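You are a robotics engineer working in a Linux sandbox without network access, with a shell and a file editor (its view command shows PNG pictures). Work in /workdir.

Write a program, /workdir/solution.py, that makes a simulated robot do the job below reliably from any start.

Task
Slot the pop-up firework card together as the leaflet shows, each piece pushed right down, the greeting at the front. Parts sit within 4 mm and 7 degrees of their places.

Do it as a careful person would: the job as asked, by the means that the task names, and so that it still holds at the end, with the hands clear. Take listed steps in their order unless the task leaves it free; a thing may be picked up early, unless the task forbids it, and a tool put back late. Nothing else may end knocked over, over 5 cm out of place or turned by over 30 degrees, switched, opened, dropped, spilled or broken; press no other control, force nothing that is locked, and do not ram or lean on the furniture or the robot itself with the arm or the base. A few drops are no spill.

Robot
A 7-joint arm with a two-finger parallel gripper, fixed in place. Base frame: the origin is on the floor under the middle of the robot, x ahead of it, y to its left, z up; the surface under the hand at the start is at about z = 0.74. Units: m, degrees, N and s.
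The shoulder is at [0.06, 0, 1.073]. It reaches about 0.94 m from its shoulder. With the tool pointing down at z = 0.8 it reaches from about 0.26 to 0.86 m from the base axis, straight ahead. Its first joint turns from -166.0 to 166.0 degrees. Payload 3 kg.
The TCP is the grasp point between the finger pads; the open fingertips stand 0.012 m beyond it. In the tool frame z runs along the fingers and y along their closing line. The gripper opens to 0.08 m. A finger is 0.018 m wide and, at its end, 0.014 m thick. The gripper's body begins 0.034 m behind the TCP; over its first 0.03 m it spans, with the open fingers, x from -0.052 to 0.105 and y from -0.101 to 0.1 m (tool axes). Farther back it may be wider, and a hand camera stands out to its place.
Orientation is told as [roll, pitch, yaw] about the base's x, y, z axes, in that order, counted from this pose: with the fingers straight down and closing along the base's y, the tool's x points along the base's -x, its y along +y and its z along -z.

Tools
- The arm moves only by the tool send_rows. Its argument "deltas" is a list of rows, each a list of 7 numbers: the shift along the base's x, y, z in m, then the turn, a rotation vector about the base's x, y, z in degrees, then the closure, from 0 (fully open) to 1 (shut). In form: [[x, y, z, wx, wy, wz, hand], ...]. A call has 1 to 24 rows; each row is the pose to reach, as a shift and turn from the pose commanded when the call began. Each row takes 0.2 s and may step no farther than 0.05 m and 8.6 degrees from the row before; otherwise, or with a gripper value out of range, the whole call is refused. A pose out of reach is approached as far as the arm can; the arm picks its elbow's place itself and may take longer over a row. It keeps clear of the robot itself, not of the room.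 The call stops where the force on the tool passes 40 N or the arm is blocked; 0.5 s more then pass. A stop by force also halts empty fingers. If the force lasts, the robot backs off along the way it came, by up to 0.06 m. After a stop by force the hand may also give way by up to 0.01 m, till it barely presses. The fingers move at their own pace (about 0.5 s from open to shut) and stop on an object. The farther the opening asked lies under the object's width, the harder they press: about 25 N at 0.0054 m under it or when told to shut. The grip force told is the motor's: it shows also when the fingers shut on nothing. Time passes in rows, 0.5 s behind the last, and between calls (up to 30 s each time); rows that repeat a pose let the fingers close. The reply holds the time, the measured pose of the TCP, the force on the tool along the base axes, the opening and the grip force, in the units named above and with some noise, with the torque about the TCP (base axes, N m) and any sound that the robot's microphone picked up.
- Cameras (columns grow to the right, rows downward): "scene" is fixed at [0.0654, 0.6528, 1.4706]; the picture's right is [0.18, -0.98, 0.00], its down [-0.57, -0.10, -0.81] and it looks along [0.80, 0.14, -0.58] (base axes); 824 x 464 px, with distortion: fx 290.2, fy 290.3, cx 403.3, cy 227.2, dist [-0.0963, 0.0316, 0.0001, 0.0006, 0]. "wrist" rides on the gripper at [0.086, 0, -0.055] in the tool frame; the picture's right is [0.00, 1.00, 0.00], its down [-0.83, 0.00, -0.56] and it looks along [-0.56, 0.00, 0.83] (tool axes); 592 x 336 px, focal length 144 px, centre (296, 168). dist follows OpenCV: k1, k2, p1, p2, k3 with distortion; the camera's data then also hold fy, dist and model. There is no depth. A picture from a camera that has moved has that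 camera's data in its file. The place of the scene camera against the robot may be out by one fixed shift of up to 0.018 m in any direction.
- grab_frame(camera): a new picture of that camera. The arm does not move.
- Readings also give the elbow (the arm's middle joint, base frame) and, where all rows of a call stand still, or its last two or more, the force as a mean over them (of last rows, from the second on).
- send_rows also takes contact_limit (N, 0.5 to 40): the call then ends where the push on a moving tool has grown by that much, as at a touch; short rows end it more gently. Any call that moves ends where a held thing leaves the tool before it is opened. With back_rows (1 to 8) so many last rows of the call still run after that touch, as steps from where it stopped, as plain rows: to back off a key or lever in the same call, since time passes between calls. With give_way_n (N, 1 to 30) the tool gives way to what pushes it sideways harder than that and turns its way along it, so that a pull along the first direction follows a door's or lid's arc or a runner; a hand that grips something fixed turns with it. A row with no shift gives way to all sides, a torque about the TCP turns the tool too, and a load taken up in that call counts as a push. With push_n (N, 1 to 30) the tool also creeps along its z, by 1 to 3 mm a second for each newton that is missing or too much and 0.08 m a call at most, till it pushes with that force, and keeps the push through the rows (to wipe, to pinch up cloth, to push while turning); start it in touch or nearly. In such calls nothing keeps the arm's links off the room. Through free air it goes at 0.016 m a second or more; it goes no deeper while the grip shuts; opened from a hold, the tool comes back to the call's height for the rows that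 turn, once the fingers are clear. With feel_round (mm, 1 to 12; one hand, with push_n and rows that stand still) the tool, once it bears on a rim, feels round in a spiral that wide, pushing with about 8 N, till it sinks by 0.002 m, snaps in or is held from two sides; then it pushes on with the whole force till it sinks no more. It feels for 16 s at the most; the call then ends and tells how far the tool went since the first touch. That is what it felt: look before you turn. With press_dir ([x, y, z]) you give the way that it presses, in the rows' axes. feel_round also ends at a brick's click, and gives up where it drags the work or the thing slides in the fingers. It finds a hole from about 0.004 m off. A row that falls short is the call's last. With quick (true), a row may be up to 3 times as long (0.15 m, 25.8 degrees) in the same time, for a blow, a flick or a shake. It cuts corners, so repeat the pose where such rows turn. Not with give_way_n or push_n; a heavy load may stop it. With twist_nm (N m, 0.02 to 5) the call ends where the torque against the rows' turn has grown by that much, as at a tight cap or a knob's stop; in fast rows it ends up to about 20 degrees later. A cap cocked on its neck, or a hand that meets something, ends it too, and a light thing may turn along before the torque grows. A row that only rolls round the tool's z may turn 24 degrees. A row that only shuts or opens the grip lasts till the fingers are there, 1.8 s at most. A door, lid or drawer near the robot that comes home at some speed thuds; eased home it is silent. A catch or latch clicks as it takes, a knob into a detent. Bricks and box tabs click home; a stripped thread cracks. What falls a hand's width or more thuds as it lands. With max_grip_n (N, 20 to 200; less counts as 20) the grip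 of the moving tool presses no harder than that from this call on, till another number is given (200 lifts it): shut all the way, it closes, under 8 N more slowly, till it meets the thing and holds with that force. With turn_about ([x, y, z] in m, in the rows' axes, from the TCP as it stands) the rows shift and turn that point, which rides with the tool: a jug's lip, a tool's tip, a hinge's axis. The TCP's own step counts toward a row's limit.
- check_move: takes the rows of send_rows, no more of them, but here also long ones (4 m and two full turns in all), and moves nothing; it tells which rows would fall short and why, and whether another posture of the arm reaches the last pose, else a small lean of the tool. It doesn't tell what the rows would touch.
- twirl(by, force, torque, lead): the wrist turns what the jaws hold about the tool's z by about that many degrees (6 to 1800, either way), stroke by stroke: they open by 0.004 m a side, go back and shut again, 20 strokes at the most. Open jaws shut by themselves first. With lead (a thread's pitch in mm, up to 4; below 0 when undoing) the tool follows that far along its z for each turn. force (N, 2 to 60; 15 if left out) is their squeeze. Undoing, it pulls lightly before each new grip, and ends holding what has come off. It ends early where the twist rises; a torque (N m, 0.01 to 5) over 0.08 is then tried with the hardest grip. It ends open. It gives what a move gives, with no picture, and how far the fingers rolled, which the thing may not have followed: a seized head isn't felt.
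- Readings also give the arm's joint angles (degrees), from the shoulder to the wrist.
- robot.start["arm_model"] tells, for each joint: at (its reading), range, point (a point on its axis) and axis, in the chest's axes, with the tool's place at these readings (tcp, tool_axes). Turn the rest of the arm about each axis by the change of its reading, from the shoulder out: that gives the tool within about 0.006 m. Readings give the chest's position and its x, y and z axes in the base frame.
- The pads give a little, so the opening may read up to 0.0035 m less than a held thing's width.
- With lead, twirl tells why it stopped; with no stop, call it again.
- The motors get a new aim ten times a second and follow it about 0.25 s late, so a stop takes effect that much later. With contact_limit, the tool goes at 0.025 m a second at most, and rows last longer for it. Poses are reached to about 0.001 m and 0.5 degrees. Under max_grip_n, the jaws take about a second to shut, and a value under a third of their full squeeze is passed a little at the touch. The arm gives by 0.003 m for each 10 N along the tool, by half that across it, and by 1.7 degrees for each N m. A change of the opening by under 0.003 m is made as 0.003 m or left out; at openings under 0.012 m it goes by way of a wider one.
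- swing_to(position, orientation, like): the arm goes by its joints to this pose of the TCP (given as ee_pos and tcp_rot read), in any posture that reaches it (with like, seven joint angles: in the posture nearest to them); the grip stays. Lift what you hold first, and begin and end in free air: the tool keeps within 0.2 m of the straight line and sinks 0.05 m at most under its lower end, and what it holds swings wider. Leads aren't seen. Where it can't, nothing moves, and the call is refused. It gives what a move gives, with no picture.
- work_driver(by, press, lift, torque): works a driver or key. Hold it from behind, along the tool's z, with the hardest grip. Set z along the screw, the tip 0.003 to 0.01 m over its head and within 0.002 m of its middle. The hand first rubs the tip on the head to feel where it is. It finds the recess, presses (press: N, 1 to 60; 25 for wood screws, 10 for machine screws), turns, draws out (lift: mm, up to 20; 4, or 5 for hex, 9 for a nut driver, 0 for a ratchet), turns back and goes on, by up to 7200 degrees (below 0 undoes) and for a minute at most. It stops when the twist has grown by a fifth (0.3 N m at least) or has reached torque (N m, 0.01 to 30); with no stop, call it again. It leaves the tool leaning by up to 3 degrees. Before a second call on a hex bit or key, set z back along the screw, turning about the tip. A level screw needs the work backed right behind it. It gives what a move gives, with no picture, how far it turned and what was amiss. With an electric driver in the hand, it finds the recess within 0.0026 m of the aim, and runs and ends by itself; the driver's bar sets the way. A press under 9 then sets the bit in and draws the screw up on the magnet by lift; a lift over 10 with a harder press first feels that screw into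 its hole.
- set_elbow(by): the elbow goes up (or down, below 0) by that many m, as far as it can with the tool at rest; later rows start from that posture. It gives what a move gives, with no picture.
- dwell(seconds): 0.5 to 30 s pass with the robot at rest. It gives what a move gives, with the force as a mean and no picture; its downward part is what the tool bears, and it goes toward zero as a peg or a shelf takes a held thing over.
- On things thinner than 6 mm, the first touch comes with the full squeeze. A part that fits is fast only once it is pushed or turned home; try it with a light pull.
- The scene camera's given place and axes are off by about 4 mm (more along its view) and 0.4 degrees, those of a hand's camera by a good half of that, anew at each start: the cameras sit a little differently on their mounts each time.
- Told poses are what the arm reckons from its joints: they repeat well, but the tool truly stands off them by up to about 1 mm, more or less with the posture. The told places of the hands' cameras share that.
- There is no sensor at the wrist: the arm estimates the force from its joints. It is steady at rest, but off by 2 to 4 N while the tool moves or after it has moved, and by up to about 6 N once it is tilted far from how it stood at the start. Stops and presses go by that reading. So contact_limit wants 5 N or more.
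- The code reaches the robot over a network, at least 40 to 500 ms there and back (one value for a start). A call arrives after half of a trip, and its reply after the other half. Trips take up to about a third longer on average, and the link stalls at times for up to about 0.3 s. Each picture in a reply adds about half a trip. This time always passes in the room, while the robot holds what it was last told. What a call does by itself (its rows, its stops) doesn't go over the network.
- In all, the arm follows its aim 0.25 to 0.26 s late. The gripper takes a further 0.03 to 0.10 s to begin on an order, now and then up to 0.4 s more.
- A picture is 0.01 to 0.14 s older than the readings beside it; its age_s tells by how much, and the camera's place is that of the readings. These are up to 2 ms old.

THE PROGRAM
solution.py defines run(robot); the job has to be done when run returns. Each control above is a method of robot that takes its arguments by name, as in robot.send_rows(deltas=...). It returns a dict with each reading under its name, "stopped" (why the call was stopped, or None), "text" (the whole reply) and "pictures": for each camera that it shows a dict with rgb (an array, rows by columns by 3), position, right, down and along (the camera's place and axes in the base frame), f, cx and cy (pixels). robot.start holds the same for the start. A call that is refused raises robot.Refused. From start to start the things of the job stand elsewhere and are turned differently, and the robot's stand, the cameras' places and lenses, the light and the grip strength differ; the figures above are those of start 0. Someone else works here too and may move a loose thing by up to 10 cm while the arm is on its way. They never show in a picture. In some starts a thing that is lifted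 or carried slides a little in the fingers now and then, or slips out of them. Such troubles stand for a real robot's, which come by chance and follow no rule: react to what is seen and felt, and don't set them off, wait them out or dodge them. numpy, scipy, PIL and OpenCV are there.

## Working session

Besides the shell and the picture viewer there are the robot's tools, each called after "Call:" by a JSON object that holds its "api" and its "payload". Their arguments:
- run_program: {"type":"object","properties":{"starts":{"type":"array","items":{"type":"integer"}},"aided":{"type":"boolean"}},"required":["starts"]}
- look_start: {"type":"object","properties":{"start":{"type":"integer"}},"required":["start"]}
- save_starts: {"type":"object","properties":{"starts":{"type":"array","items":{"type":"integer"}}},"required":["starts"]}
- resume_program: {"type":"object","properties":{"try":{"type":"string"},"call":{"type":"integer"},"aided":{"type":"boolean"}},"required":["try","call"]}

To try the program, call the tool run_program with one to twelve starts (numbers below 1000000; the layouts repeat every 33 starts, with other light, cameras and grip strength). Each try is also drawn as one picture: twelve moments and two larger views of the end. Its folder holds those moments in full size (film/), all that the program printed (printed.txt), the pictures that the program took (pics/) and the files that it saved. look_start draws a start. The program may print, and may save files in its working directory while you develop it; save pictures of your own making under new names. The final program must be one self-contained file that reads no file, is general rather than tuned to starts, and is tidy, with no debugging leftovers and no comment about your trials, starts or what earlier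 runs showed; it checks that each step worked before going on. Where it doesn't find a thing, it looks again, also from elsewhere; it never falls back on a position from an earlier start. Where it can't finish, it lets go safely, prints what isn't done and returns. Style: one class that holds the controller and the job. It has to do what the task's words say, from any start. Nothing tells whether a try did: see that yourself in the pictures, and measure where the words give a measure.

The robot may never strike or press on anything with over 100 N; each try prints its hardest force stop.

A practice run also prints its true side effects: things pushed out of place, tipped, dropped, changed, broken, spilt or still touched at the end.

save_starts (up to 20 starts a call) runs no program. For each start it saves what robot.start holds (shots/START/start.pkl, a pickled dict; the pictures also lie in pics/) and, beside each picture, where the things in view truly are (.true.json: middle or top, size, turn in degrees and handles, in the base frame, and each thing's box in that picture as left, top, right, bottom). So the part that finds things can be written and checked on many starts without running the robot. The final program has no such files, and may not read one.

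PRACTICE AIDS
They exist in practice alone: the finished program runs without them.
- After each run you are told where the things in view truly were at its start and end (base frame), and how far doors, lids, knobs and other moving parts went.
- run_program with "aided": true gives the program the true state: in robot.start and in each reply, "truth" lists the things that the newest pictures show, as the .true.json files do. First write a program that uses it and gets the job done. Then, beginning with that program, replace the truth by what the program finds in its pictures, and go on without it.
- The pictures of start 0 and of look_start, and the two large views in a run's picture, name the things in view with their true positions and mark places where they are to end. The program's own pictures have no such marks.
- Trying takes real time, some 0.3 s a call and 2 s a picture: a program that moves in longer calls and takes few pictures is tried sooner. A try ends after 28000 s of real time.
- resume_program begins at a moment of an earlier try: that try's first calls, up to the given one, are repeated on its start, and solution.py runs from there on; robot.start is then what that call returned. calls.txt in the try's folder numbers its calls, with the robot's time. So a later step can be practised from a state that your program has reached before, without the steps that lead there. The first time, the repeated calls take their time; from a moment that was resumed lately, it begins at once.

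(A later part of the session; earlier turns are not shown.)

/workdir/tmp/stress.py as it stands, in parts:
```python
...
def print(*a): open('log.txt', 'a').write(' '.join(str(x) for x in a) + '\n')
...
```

View /workdir/tmp/end0.png

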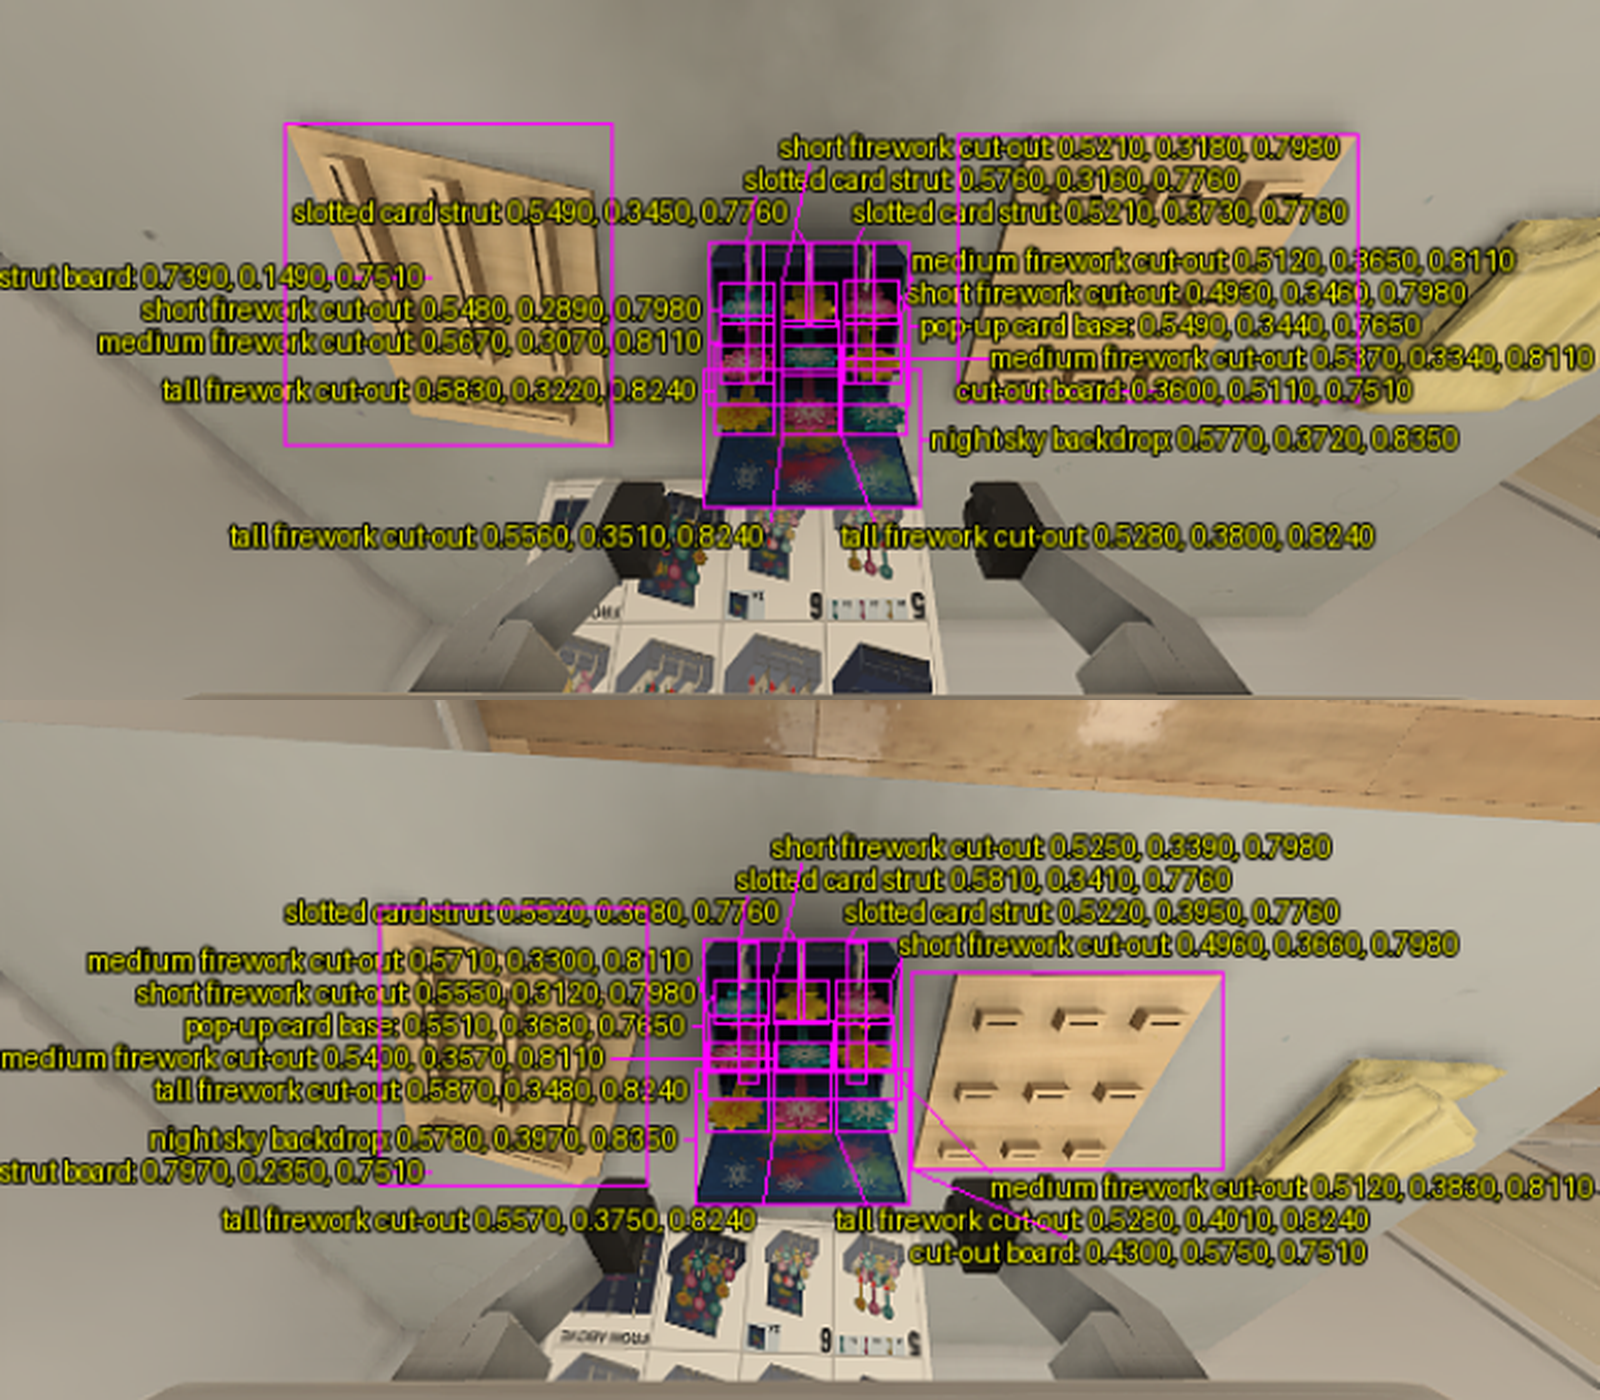

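View /workdir/tmp/end1.png

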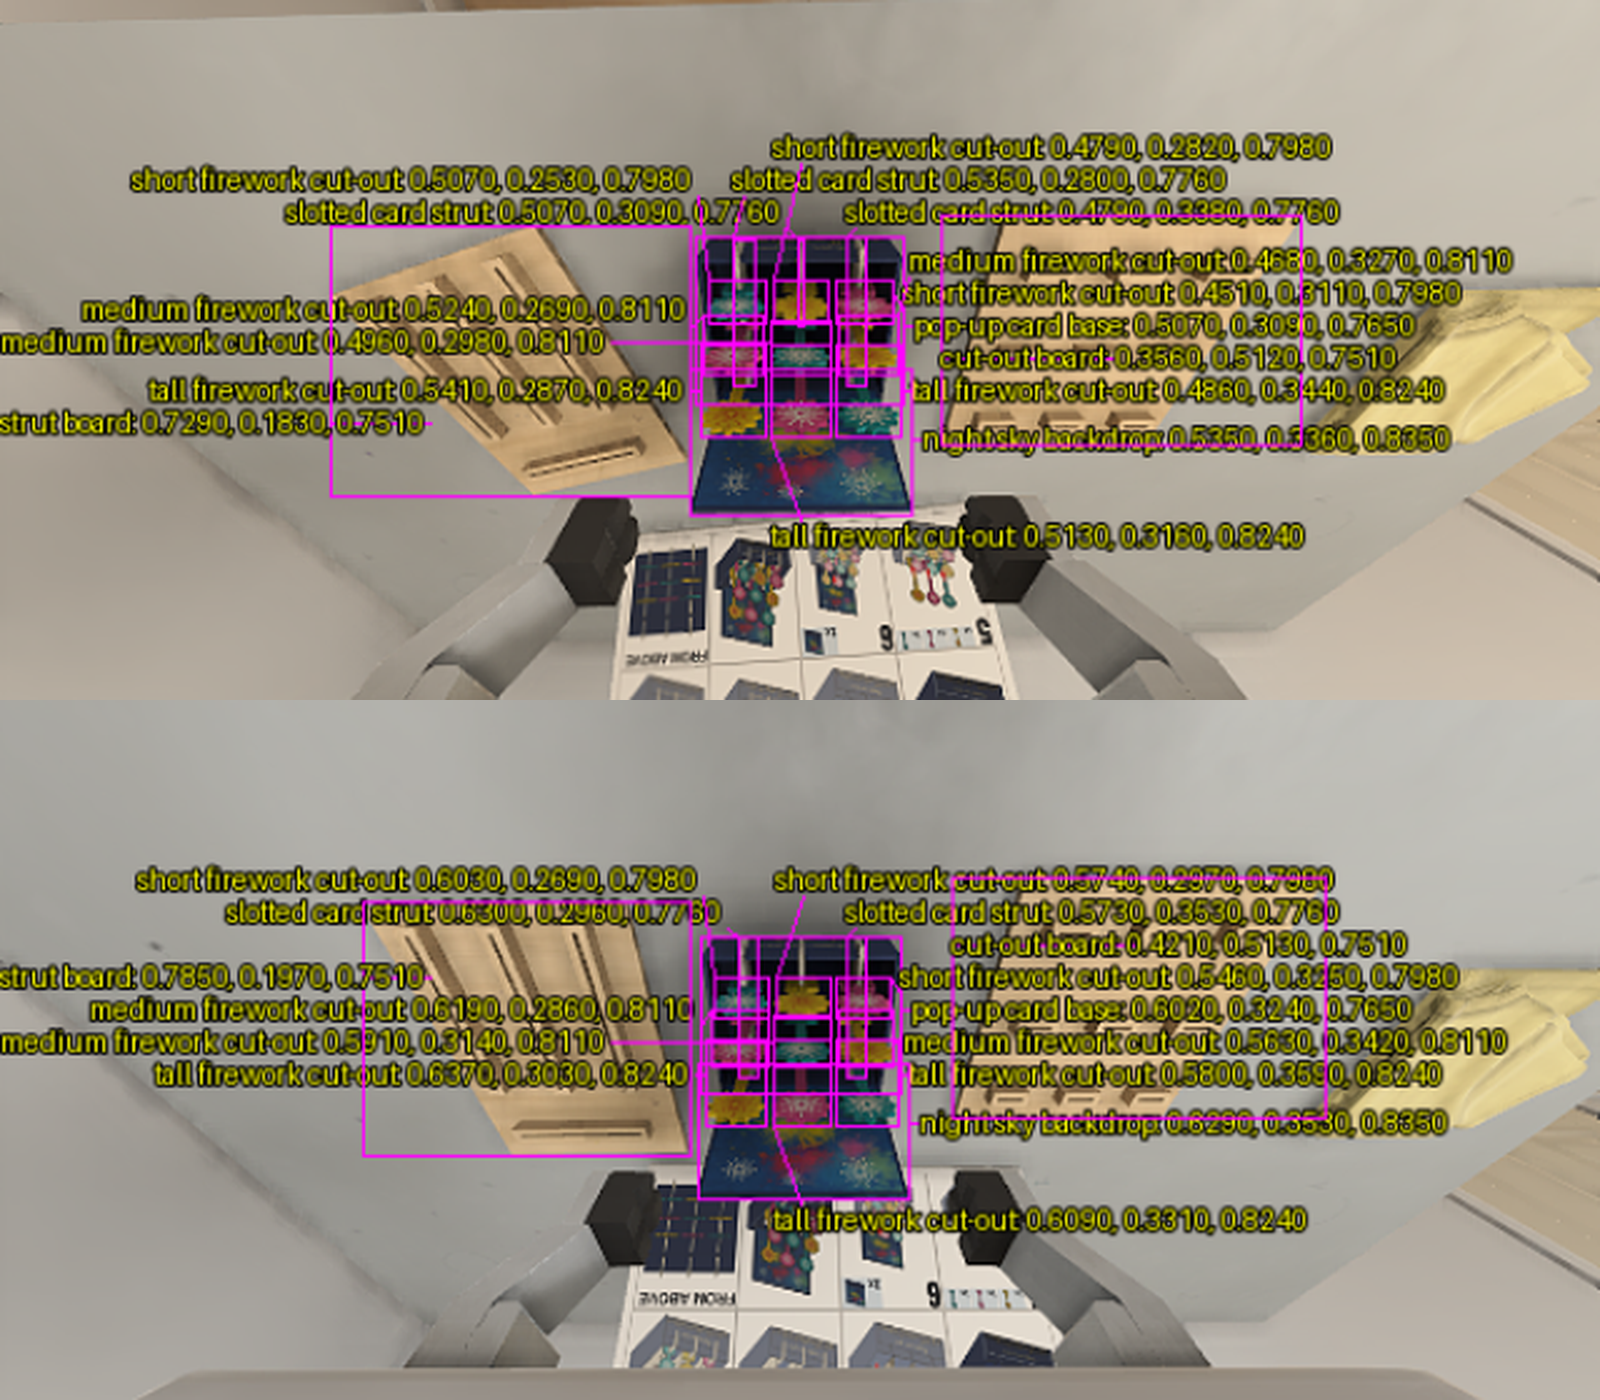

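View /workdir/tmp/end2.png

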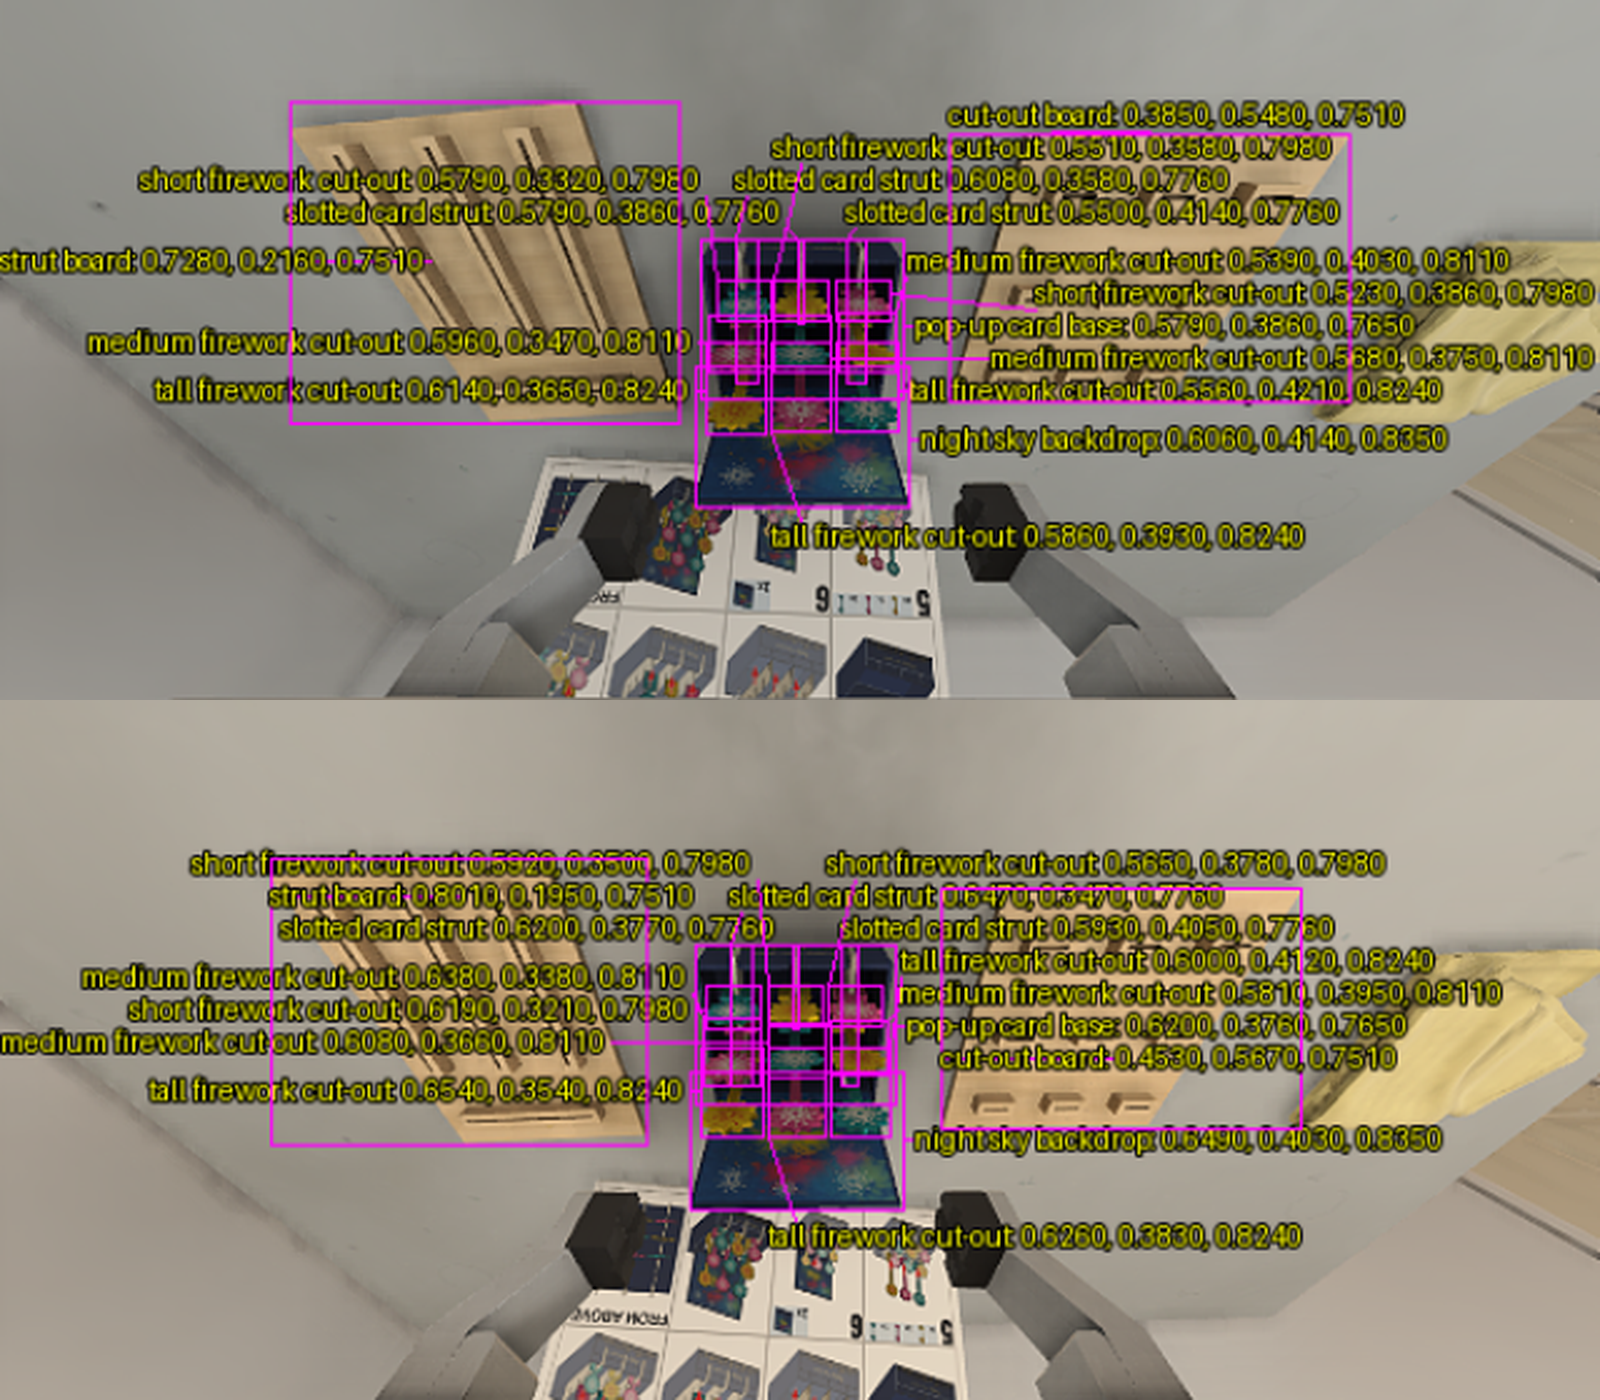

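View /workdir/tmp/end3.png

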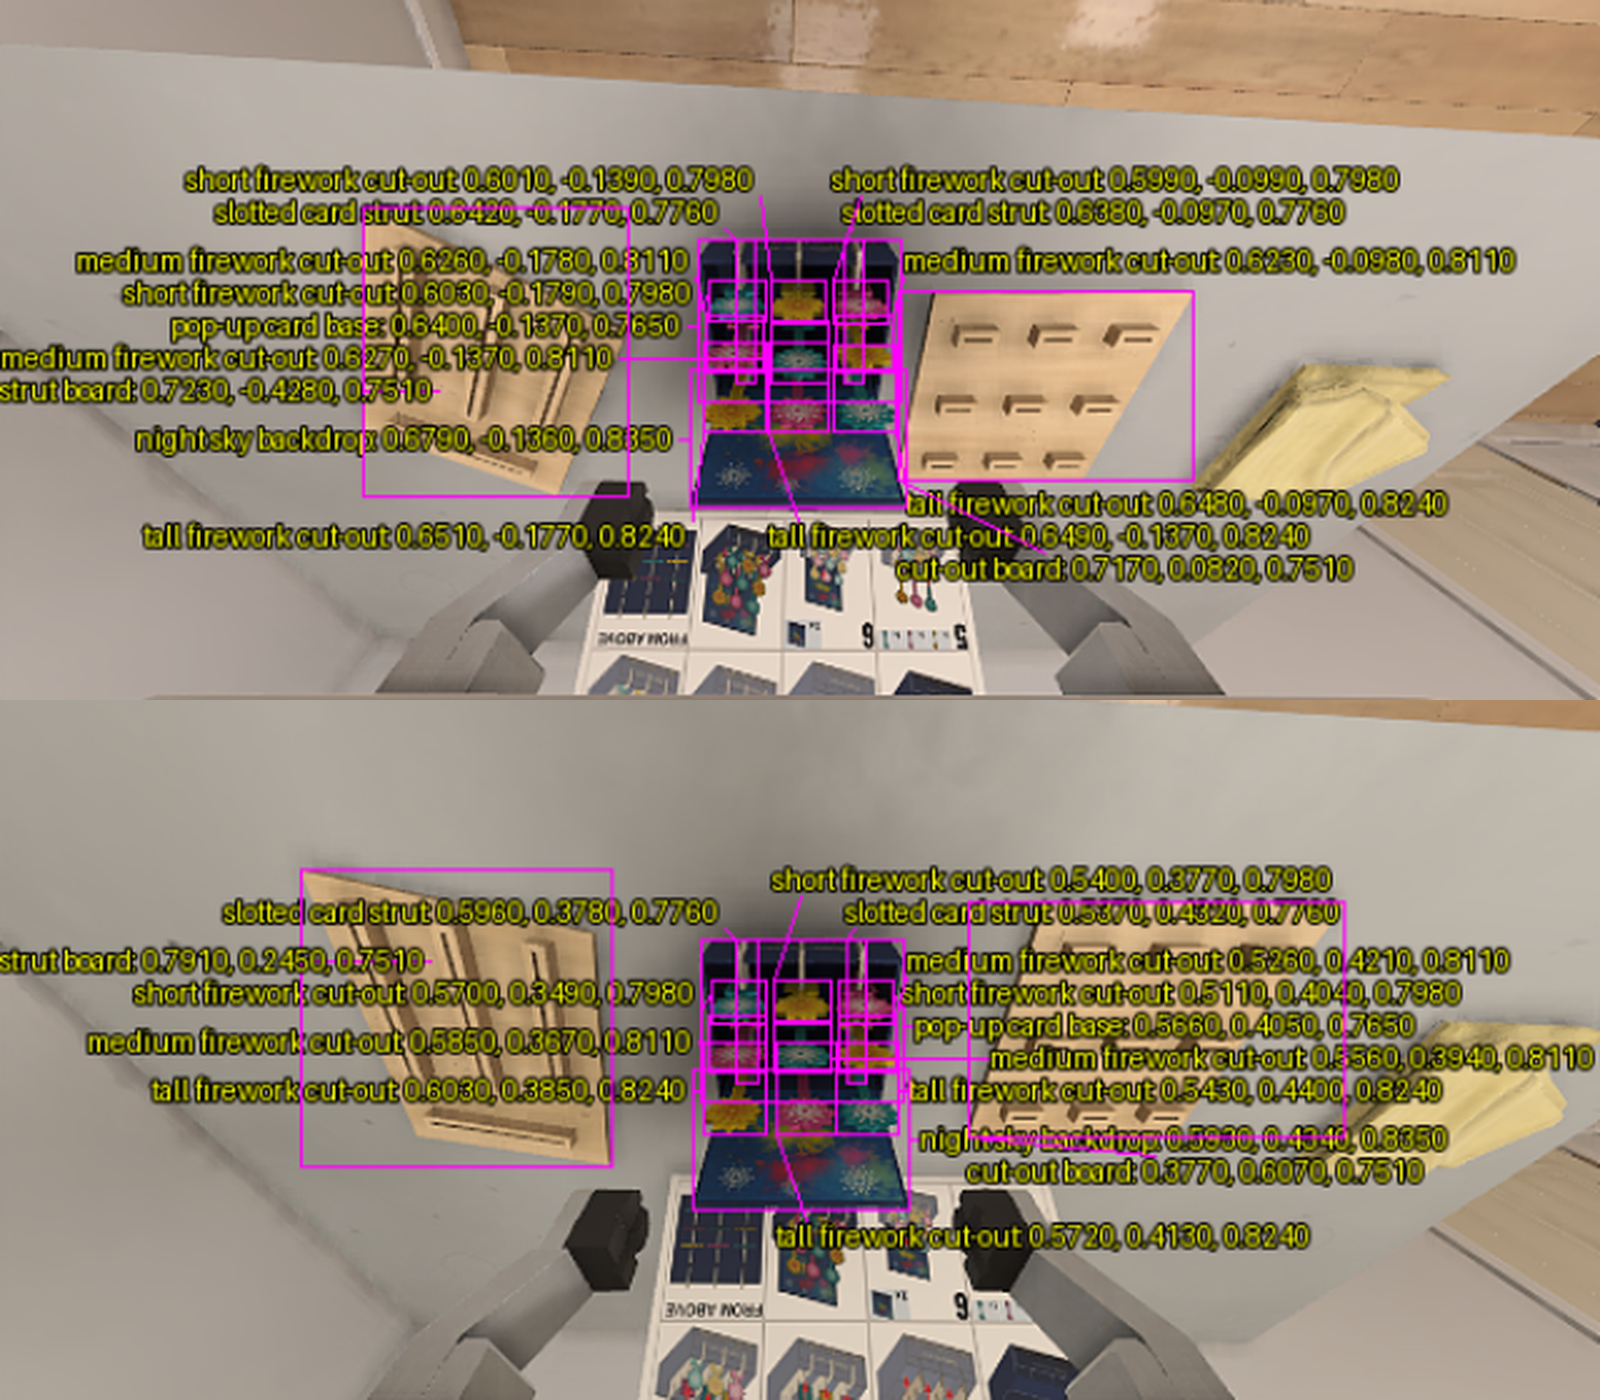

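View /workdir/tmp/end4.png

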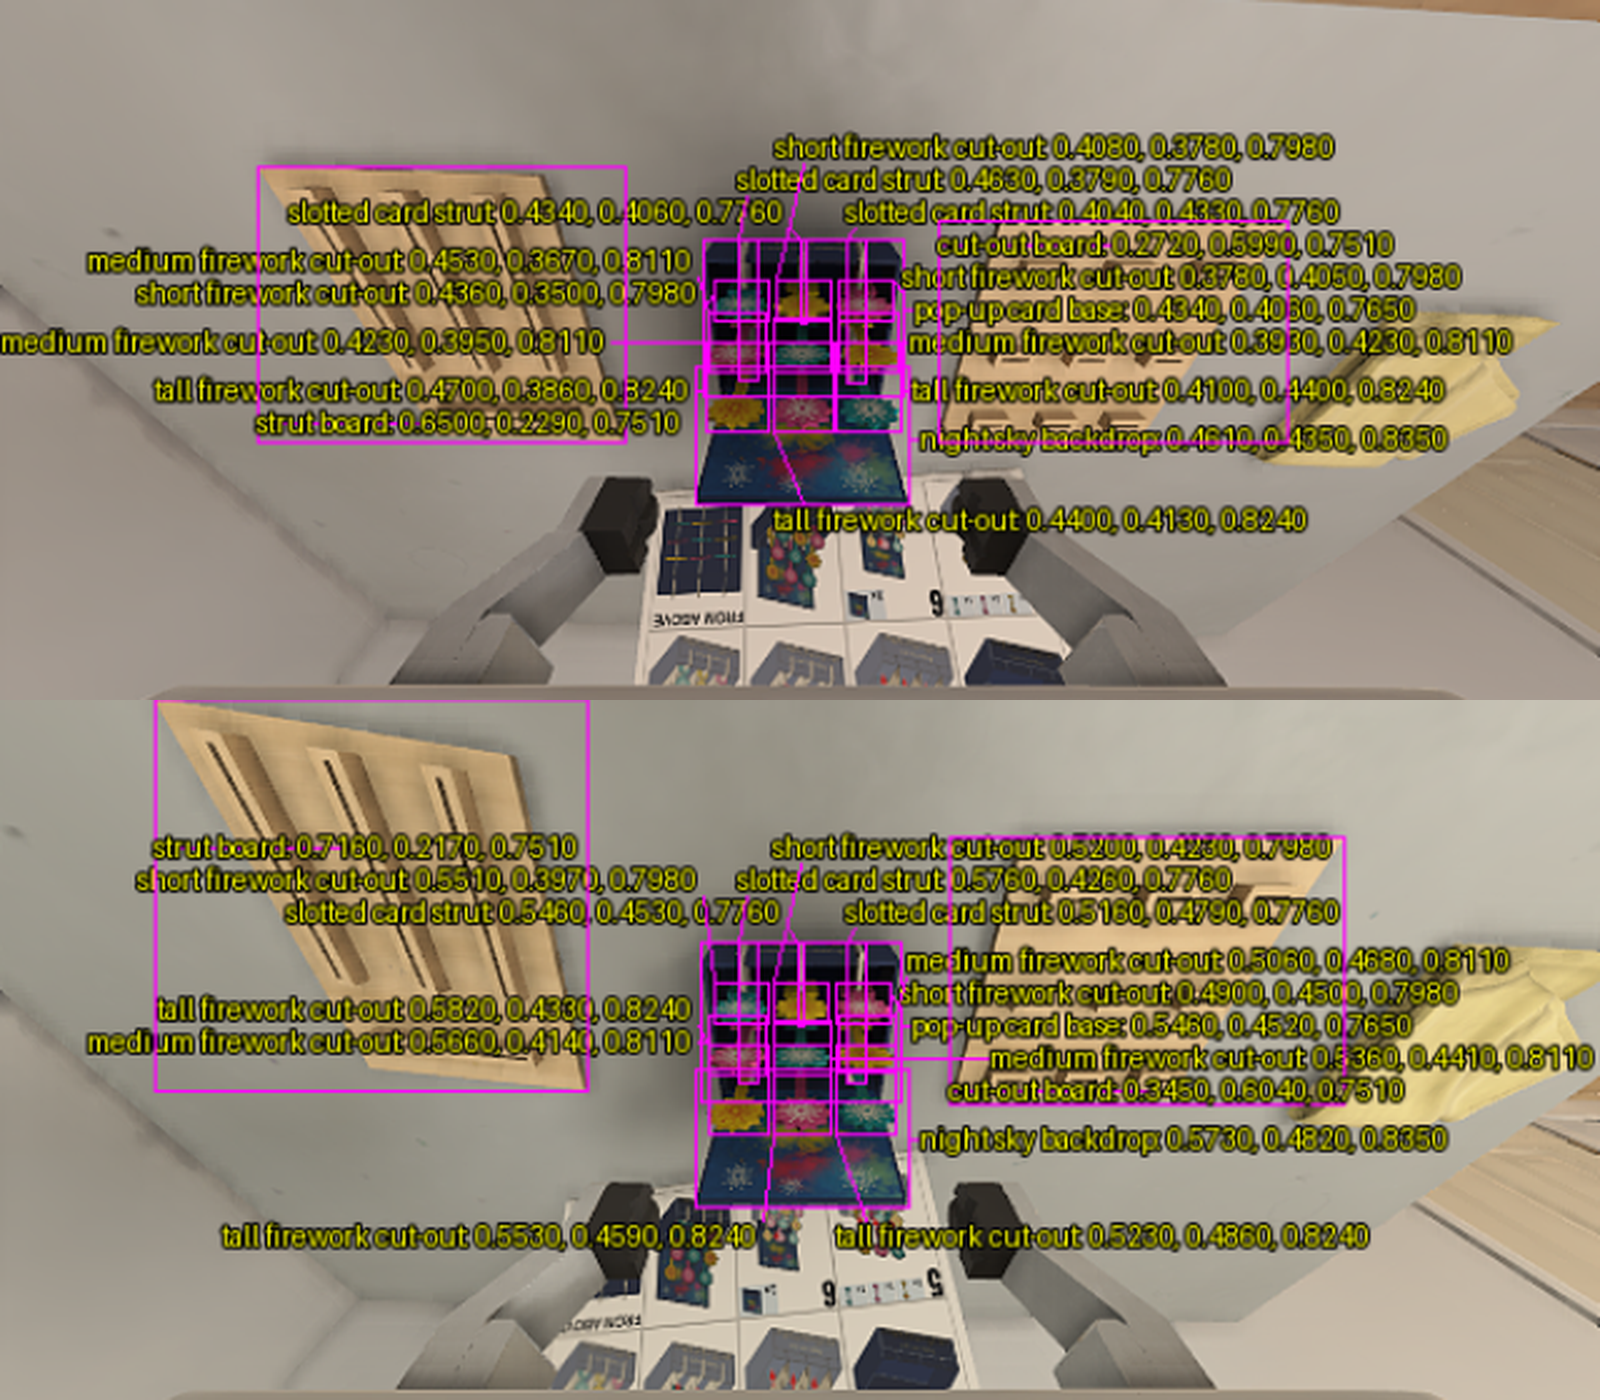

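```bash
cd /workdir && cat > tmp/chk74.py <<'E'
import numpy as np
# base, struts(+x,-x), backdrop, short(+,0,-), medium(+,0,-), tall(+,0,-)
D={122:[(549,344),(576,316),(521,373),(577,372),(548,289),(521,318),(493,346),(567,307),(537,334),(512,365),(583,322),(556,351),(528,380)],
123:[(551,368),(581,341),(522,395),(578,397),(555,312),(525,339),(496,366),(571,330),(540,357),(512,383),(587,348),(557,375),(528,401)],
124:[(507,309),(535,280),(479,338),(535,336),(507,253),(479,282),(451,311),(524,269),(496,298),(468,327),(541,287),(513,316),(486,344)],
125:[(602,324),(630,296),(573,353),(629,353),(603,269),(574,297),(546,325),(619,286),(591,314),(563,342),(637,303),(609,331),(580,359)],
126:[(579,386),(608,358),(550,414),(606,414),(579,332),(551,358),(523,386),(596,347),(568,375),(539,403),(614,365),(586,393),(556,421)],
127:[(620,376),(647,347),(593,405),(649,403),(619,321),(592,350),(565,378),(638,338),(608,366),(581,395),(654,354),(626,383),(600,412)],
128:[(640,-137),(642,-177),(638,-97),(679,-136),(603,-179),(601,-139),(599,-99),(626,-178),(627,-137),(623,-98),(651,-177),(649,-137),(648,-97)],
129:[(566,405),(596,378),(537,432),(593,434),(570,349),(540,377),(511,404),(585,367),(556,394),(526,421),(603,385),(572,413),(543,440)],
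130:[(434,406),(463,379),(404,433),(461,435),(436,350),(408,378),(378,405),(453,367),(423,395),(393,423),(470,386),(440,413),(410,440)],
131:[(546,452),(576,426),(516,479),(573,482),(551,397),(520,423),(490,450),(566,414),(536,441),(506,468),(582,433),(553,459),(523,486)],
132:[(628,233),(657,205),(600,261),(656,261),(630,177),(601,206),(573,234),(646,194),(618,222),(590,250),(665,211),(635,240),(608,269)]}
want=np.array([(0,0),(40,0),(-40,0),(0,39)]+[(x,y) for y in(-39,-13,13) for x in(40,0,-40)],float)
T=[]
for s,p in D.items():
    p=np.array(p,float); o=p[:3].mean(0); x=(p[1]-p[2]); x/=np.linalg.norm(x); y=np.array([-x[1],x[0]])
    d=(p-o)@np.array([x,y]).T-want; n=np.linalg.norm(d,axis=1); T+=list(d[10:])
    print(s,'struts/back',n[1:4].round(1),'short',n[4:7].round(1),'med',n[7:10].round(1),'tall',n[10:].round(1),d[10:].round(1).tolist())
T=np.array(T); print(T.mean(0),T.std(0))
E
python3 tmp/chk74.py; grep -n "lean\|def lead\|def tidy\|def inspect" core.py | head -60
```

```text
122 struts/back [0.6 0.2 0.6] short [0.7 0.8 0.2] med [0.5 2.7 1. ] tall [3.8 3.1 3.1] [[-0.1, -3.8], [0.3, -3.1], [-0.0, -3.1]]
123 struts/back [0.2 0.2 0.4] short [0.5 0.2 0.6] med [1.8 2.9 2.6] tall [3.7 4.  4.4] [[-0.2, -3.7], [-0.5, -4.0], [0.5, -4.4]]
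124 struts/back [0.3 0.3 0.1] short [0.3 0.1 0.4] med [2.6 2.6 2.6] tall [3.9 3.9 3.8] [[-0.6, -3.8], [-0.9, -3.8], [0.2, -3.8]]
125 struts/back [0.1 0.5 1.1] short [0.8 0.3 0.2] med [2.  1.9 1.9] tall [3.1 3.1 3.8] [[0.1, -3.1], [0.5, -3.1], [0.2, -3.8]]
126 struts/back [0.3 0.3 0.1] short [2.5 0.9 0.3] med [3.3 2.6 2.6] tall [3.8 3.1 3.9] [[-0.2, -3.8], [0.2, -3.1], [-0.9, -3.8]]
127 struts/back [0.4 0.4 0.6] short [0.9 0.8 1.1] med [0.3 2.7 2.6] tall [3.2 4.  3.1] [[-0.7, -3.1], [-1.0, -3.8], [0.0, -3.1]]
128 struts/back [0.  0.  0.9] short [0.1 0.1 0.1] med [3.  0.6 2. ] tall [4. 4. 3.] [[0.5, -4.0], [0.4, -4.0], [0.4, -3.0]]
129 struts/back [0.2 0.2 0.4] short [0.5 0.8 0.9] med [2.5 2.1 2.5] tall [3.  3.5 3.1] [[0.6, -3.0], [-1.2, -3.3], [-0.8, -2.9]]
130 struts/back [0.2 0.2 1. ] short [0.9 1.  0.8] med [2.8 2.4 2.4] tall [3.2 3.6 3.9] [[0.3, -3.2], [-0.1, -3.6], [-0.4, -3.9]]
131 struts/back [0.1 0.2 1.3] short [0.9 0.2 0.5] med [2.5 2.1 1.8] tall [3.7 3.5 3. ] [[-0.2, -3.7], [0.8, -3.4], [0.5, -3.0]]
132 struts/back [0.1 0.2 0.4] short [0.5 0.8 1. ] med [2.4 2.1 1.9] tall [3.4 3.3 1.6] [[1.6, -3.0], [-0.2, -3.3], [0.3, -1.6]]
[-0.02059055 -3.42826474] [0.58854875 0.5149904 ]
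483:def make_piece(name, material, holder, home, slot, size, depth, turn=180, lean=0):
523:                  turn=turn, lean=lean, placed=False, lost=None)
543:                                   size=(35, height), depth=5, lean=3 * (row > 0))
997:    def hand_pose(self, piece, foot, pitch, above, lean=0.0):
998:        """The hand's pose that holds a piece this far above its seat, leaning forward about the middle of its joint."""
999:        upright = turned((-lean, 0, self.base.pose[2] + piece.turn))
1033:        self.go(*self.hand_pose(piece, foot, pitch, 40 * MM, piece.lean))
1054:    # Standing leaning pieces up
1056:    def inspect(self):
1072:    def lead(self, piece, off):
1075:        The hand leans forward, away from the higher rows behind. Tells whether the piece sits right down.
1079:        goal = [0, -0.02 * piece.lean * piece.height, 0]
1099:    def tidy(self):
1100:        """Straightens what leans too far in the play of its slots, and checks the finished card.
1102:        A cut-out rests best leaning forward against its strut: there friction keeps it from tipping sideways.
1109:        raise RuntimeError("some pieces still lean in their slots")
1133:                lean = turned((4 * (other.placed and other.lean > 0), 0, 0)) * turned((0, 0, other.turn))
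1136:                faces.append((to_world(pose, place + lean.apply(other.corners)), same))
```

```bash
cd /workdir && sed -n 1,140p core.py
```

```text
"""Slots the pop-up firework card together, guided by the wrist camera and by touch.

A pose on the table is (x, y, yaw). In a thing's own frame x points to the right, y to the back
and z up from the table. The hand's frame is the base frame turned with the tool, at the TCP.
"""
import itertools
from functools import partial
from types import SimpleNamespace as Record

import cv2
import numpy as np
from scipy.spatial import ConvexHull, cKDTree
from scipy.spatial.transform import Rotation

MM = 1e-3
UP = np.array([0.0, 0.0, 1.0])
TABLE = 0.74
REACH = 0.78  # how far from the shoulder's axis the upright hand may work
STRETCH = 0.987  # the share of its straight length that the arm may use
CLEAR = 0.945  # a height of the TCP that clears everything on the table
WIDE = 0.08  # the full opening of the fingers
BODY = 34 * MM  # how far the gripper's body is above the TCP

# The leaflet's rows from front to back: name, height in mm, colours from left to right.
LEAFLET = (("short", 63.5, ("pink", "yellow", "teal")),
           ("medium", 89.5, ("yellow", "teal", "pink")),
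           ("tall", 115.5, ("teal", "pink", "yellow")))
# For each colour its hue and the least saturation that sets it off from wood and grey.
TINTS = {"pink": (340, 0.15), "yellow": (44, 0.42), "teal": (178, 0.06)}
HEAD = 17.5 * MM  # the radius of a cut-out's burst
JOINT = 16 * MM * UP  # where a piece bears on its seat, from its foot
# Free places left of the cut-out board, where a fallen piece is laid flat and where it is stood up.
LAY, STAND = np.array([-190, -100, 0]) * MM, np.array([-125, -95, 0]) * MM


def heading(yaw):
    return np.array([np.cos(np.radians(yaw)), np.sin(np.radians(yaw)), 0.0])


def wrap(angle, period=360):
    return (angle + period / 2) % period - period / 2


def unit(vectors):
    return vectors / np.maximum(np.linalg.norm(vectors, axis=-1, keepdims=True), 1e-9)


def turned(angles):
    return Rotation.from_euler("xyz", angles, degrees=True)


def angles_of(turn):
    return turn.as_euler("xyz", degrees=True)


def to_world(pose, points):
    axes = np.array([heading(pose[2]), heading(pose[2] + 90), UP])
    return np.asarray(points, float) @ axes + [pose[0], pose[1], TABLE]


def to_local(pose, points):
    axes = np.array([heading(pose[2]), heading(pose[2] + 90), UP])
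    return (np.asarray(points, float) - [pose[0], pose[1], TABLE]) @ axes.T


def box(x, y, length, width, low, high):
    """The two corners, in m, of a box whose middle, size and heights are in mm."""
    return np.array([[x - length / 2, y - width / 2, low], [x + length / 2, y + width / 2, high]]) * MM


def edge_points(boxes, spacing=3 * MM):
    """Points along the edges of boxes: place, direction, and the way out of the box."""
    found = []
    for corners, axis, (i, j) in itertools.product(boxes, range(3), np.ndindex(2, 2)):
        a, b = (axis + 1) % 3, (axis + 2) % 3
        low, high = corners[0, axis] + 2 * MM, corners[1, axis] - 2 * MM
        for t in np.linspace(low, high, int(max(high - low, 0) / spacing + 0.99)):
            row = np.zeros((3, 3))
            row[0, [axis, a, b]] = t, corners[i, a], corners[j, b]
            row[1, axis] = 1
            row[2, [a, b]] = 2 * i - 1, 2 * j - 1
            found.append(row)
    return np.array(found)


def blocked(starts, end, boxes):
    """Which of the straight lines from starts to end pass through one of the boxes."""
    step = np.where(np.abs(end - starts) < 1e-9, 1e-9, end - starts)
    t = (np.asarray(boxes)[None] - starts[:, None, None]) / step[:, None, None]
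    enter, leave = t.min(2).max(2), t.max(2).min(2)
    return ((leave > np.maximum(enter, 0)) & (enter < 1)).any(1)


def distance(pose, corners, points):
    """The least level distance from a box to the points, negative where one lies inside it."""
    local = to_local(pose, points).reshape(-1, 3)[:, :2]
    out = np.maximum(corners[0, :2] - local, local - corners[1, :2])
    return np.min(np.linalg.norm(np.maximum(out, 0), axis=1) + np.minimum(out.max(1), 0), initial=1.0)


def outline(thing, pose):
    low, high = thing.boxes[0]
    t = np.linspace(0, 1, 12)[:, None]
    corners = np.array([low, [high[0], low[1], 0], [high[0], high[1], 0], [low[0], high[1], 0]])
    return to_world(pose, np.vstack([a + t * (b - a) for a, b in zip(corners, np.roll(corners, 1, 0))]))


def hand_room(tcp, yaw, tops):
    """The level distance from the gripper's body and camera to the tops that stand as high as they do."""
    tops = tops[tops[:, 2] > tcp[2] + BODY - 6 * MM]
    parts = box(0, 0, 104, 202, 0, 0), box(-81, 0, 58, 110, 0, 0)
    return min(distance([*tcp[:2], yaw], part, tops) for part in parts)


def hand_points(width, slack=6):
    """Points that fill the hand and the way of its fingers, as they close by slack on a thing of this width, in mm."""
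    parts = [(box(0, 0, 104, 202, 34, 74), 8), (box(-81, 0, 58, 110, 34, 74), 8)]
    for side, (thickness, low, high) in itertools.product((-1, 1), ((14 + slack, -12, 6), (24 + slack, 6, 34))):
        parts.append((box(0, side * (width + thickness) / 2, 18, thickness, low, high), 5))
    ticks = [[np.linspace(a, b, int((b - a) / (step * MM)) + 2) for a, b in corners.T] for corners, step in parts]
    return np.vstack([np.stack(np.meshgrid(*axes), -1).reshape(-1, 3) for axes in ticks])


def sunk(points, blocks, margin=1.5 * MM):
    """How far points have to rise to clear the table and these boxes, each of which comes with its pose."""
    depths = [TABLE - points[:, 2].min()]
    for pose, (low, high) in blocks:
        local = to_local(pose, points)
        over = ((local[:, :2] > low[:2] - margin) & (local[:, :2] < high[:2] + margin)).all(1)
        depths.append(high[2] - local[over, 2].min(initial=1.0))
    return max(depths)


def sample(image, pixels, method=cv2.INTER_CUBIC):
    pixels = np.asarray(pixels, np.float32)
    flat = pixels.reshape(len(pixels), -1, 2)
    values = cv2.remap(image, flat, None, method, borderMode=cv2.BORDER_REPLICATE)
    return values.reshape(pixels.shape[:-1] + image.shape[2:])
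```

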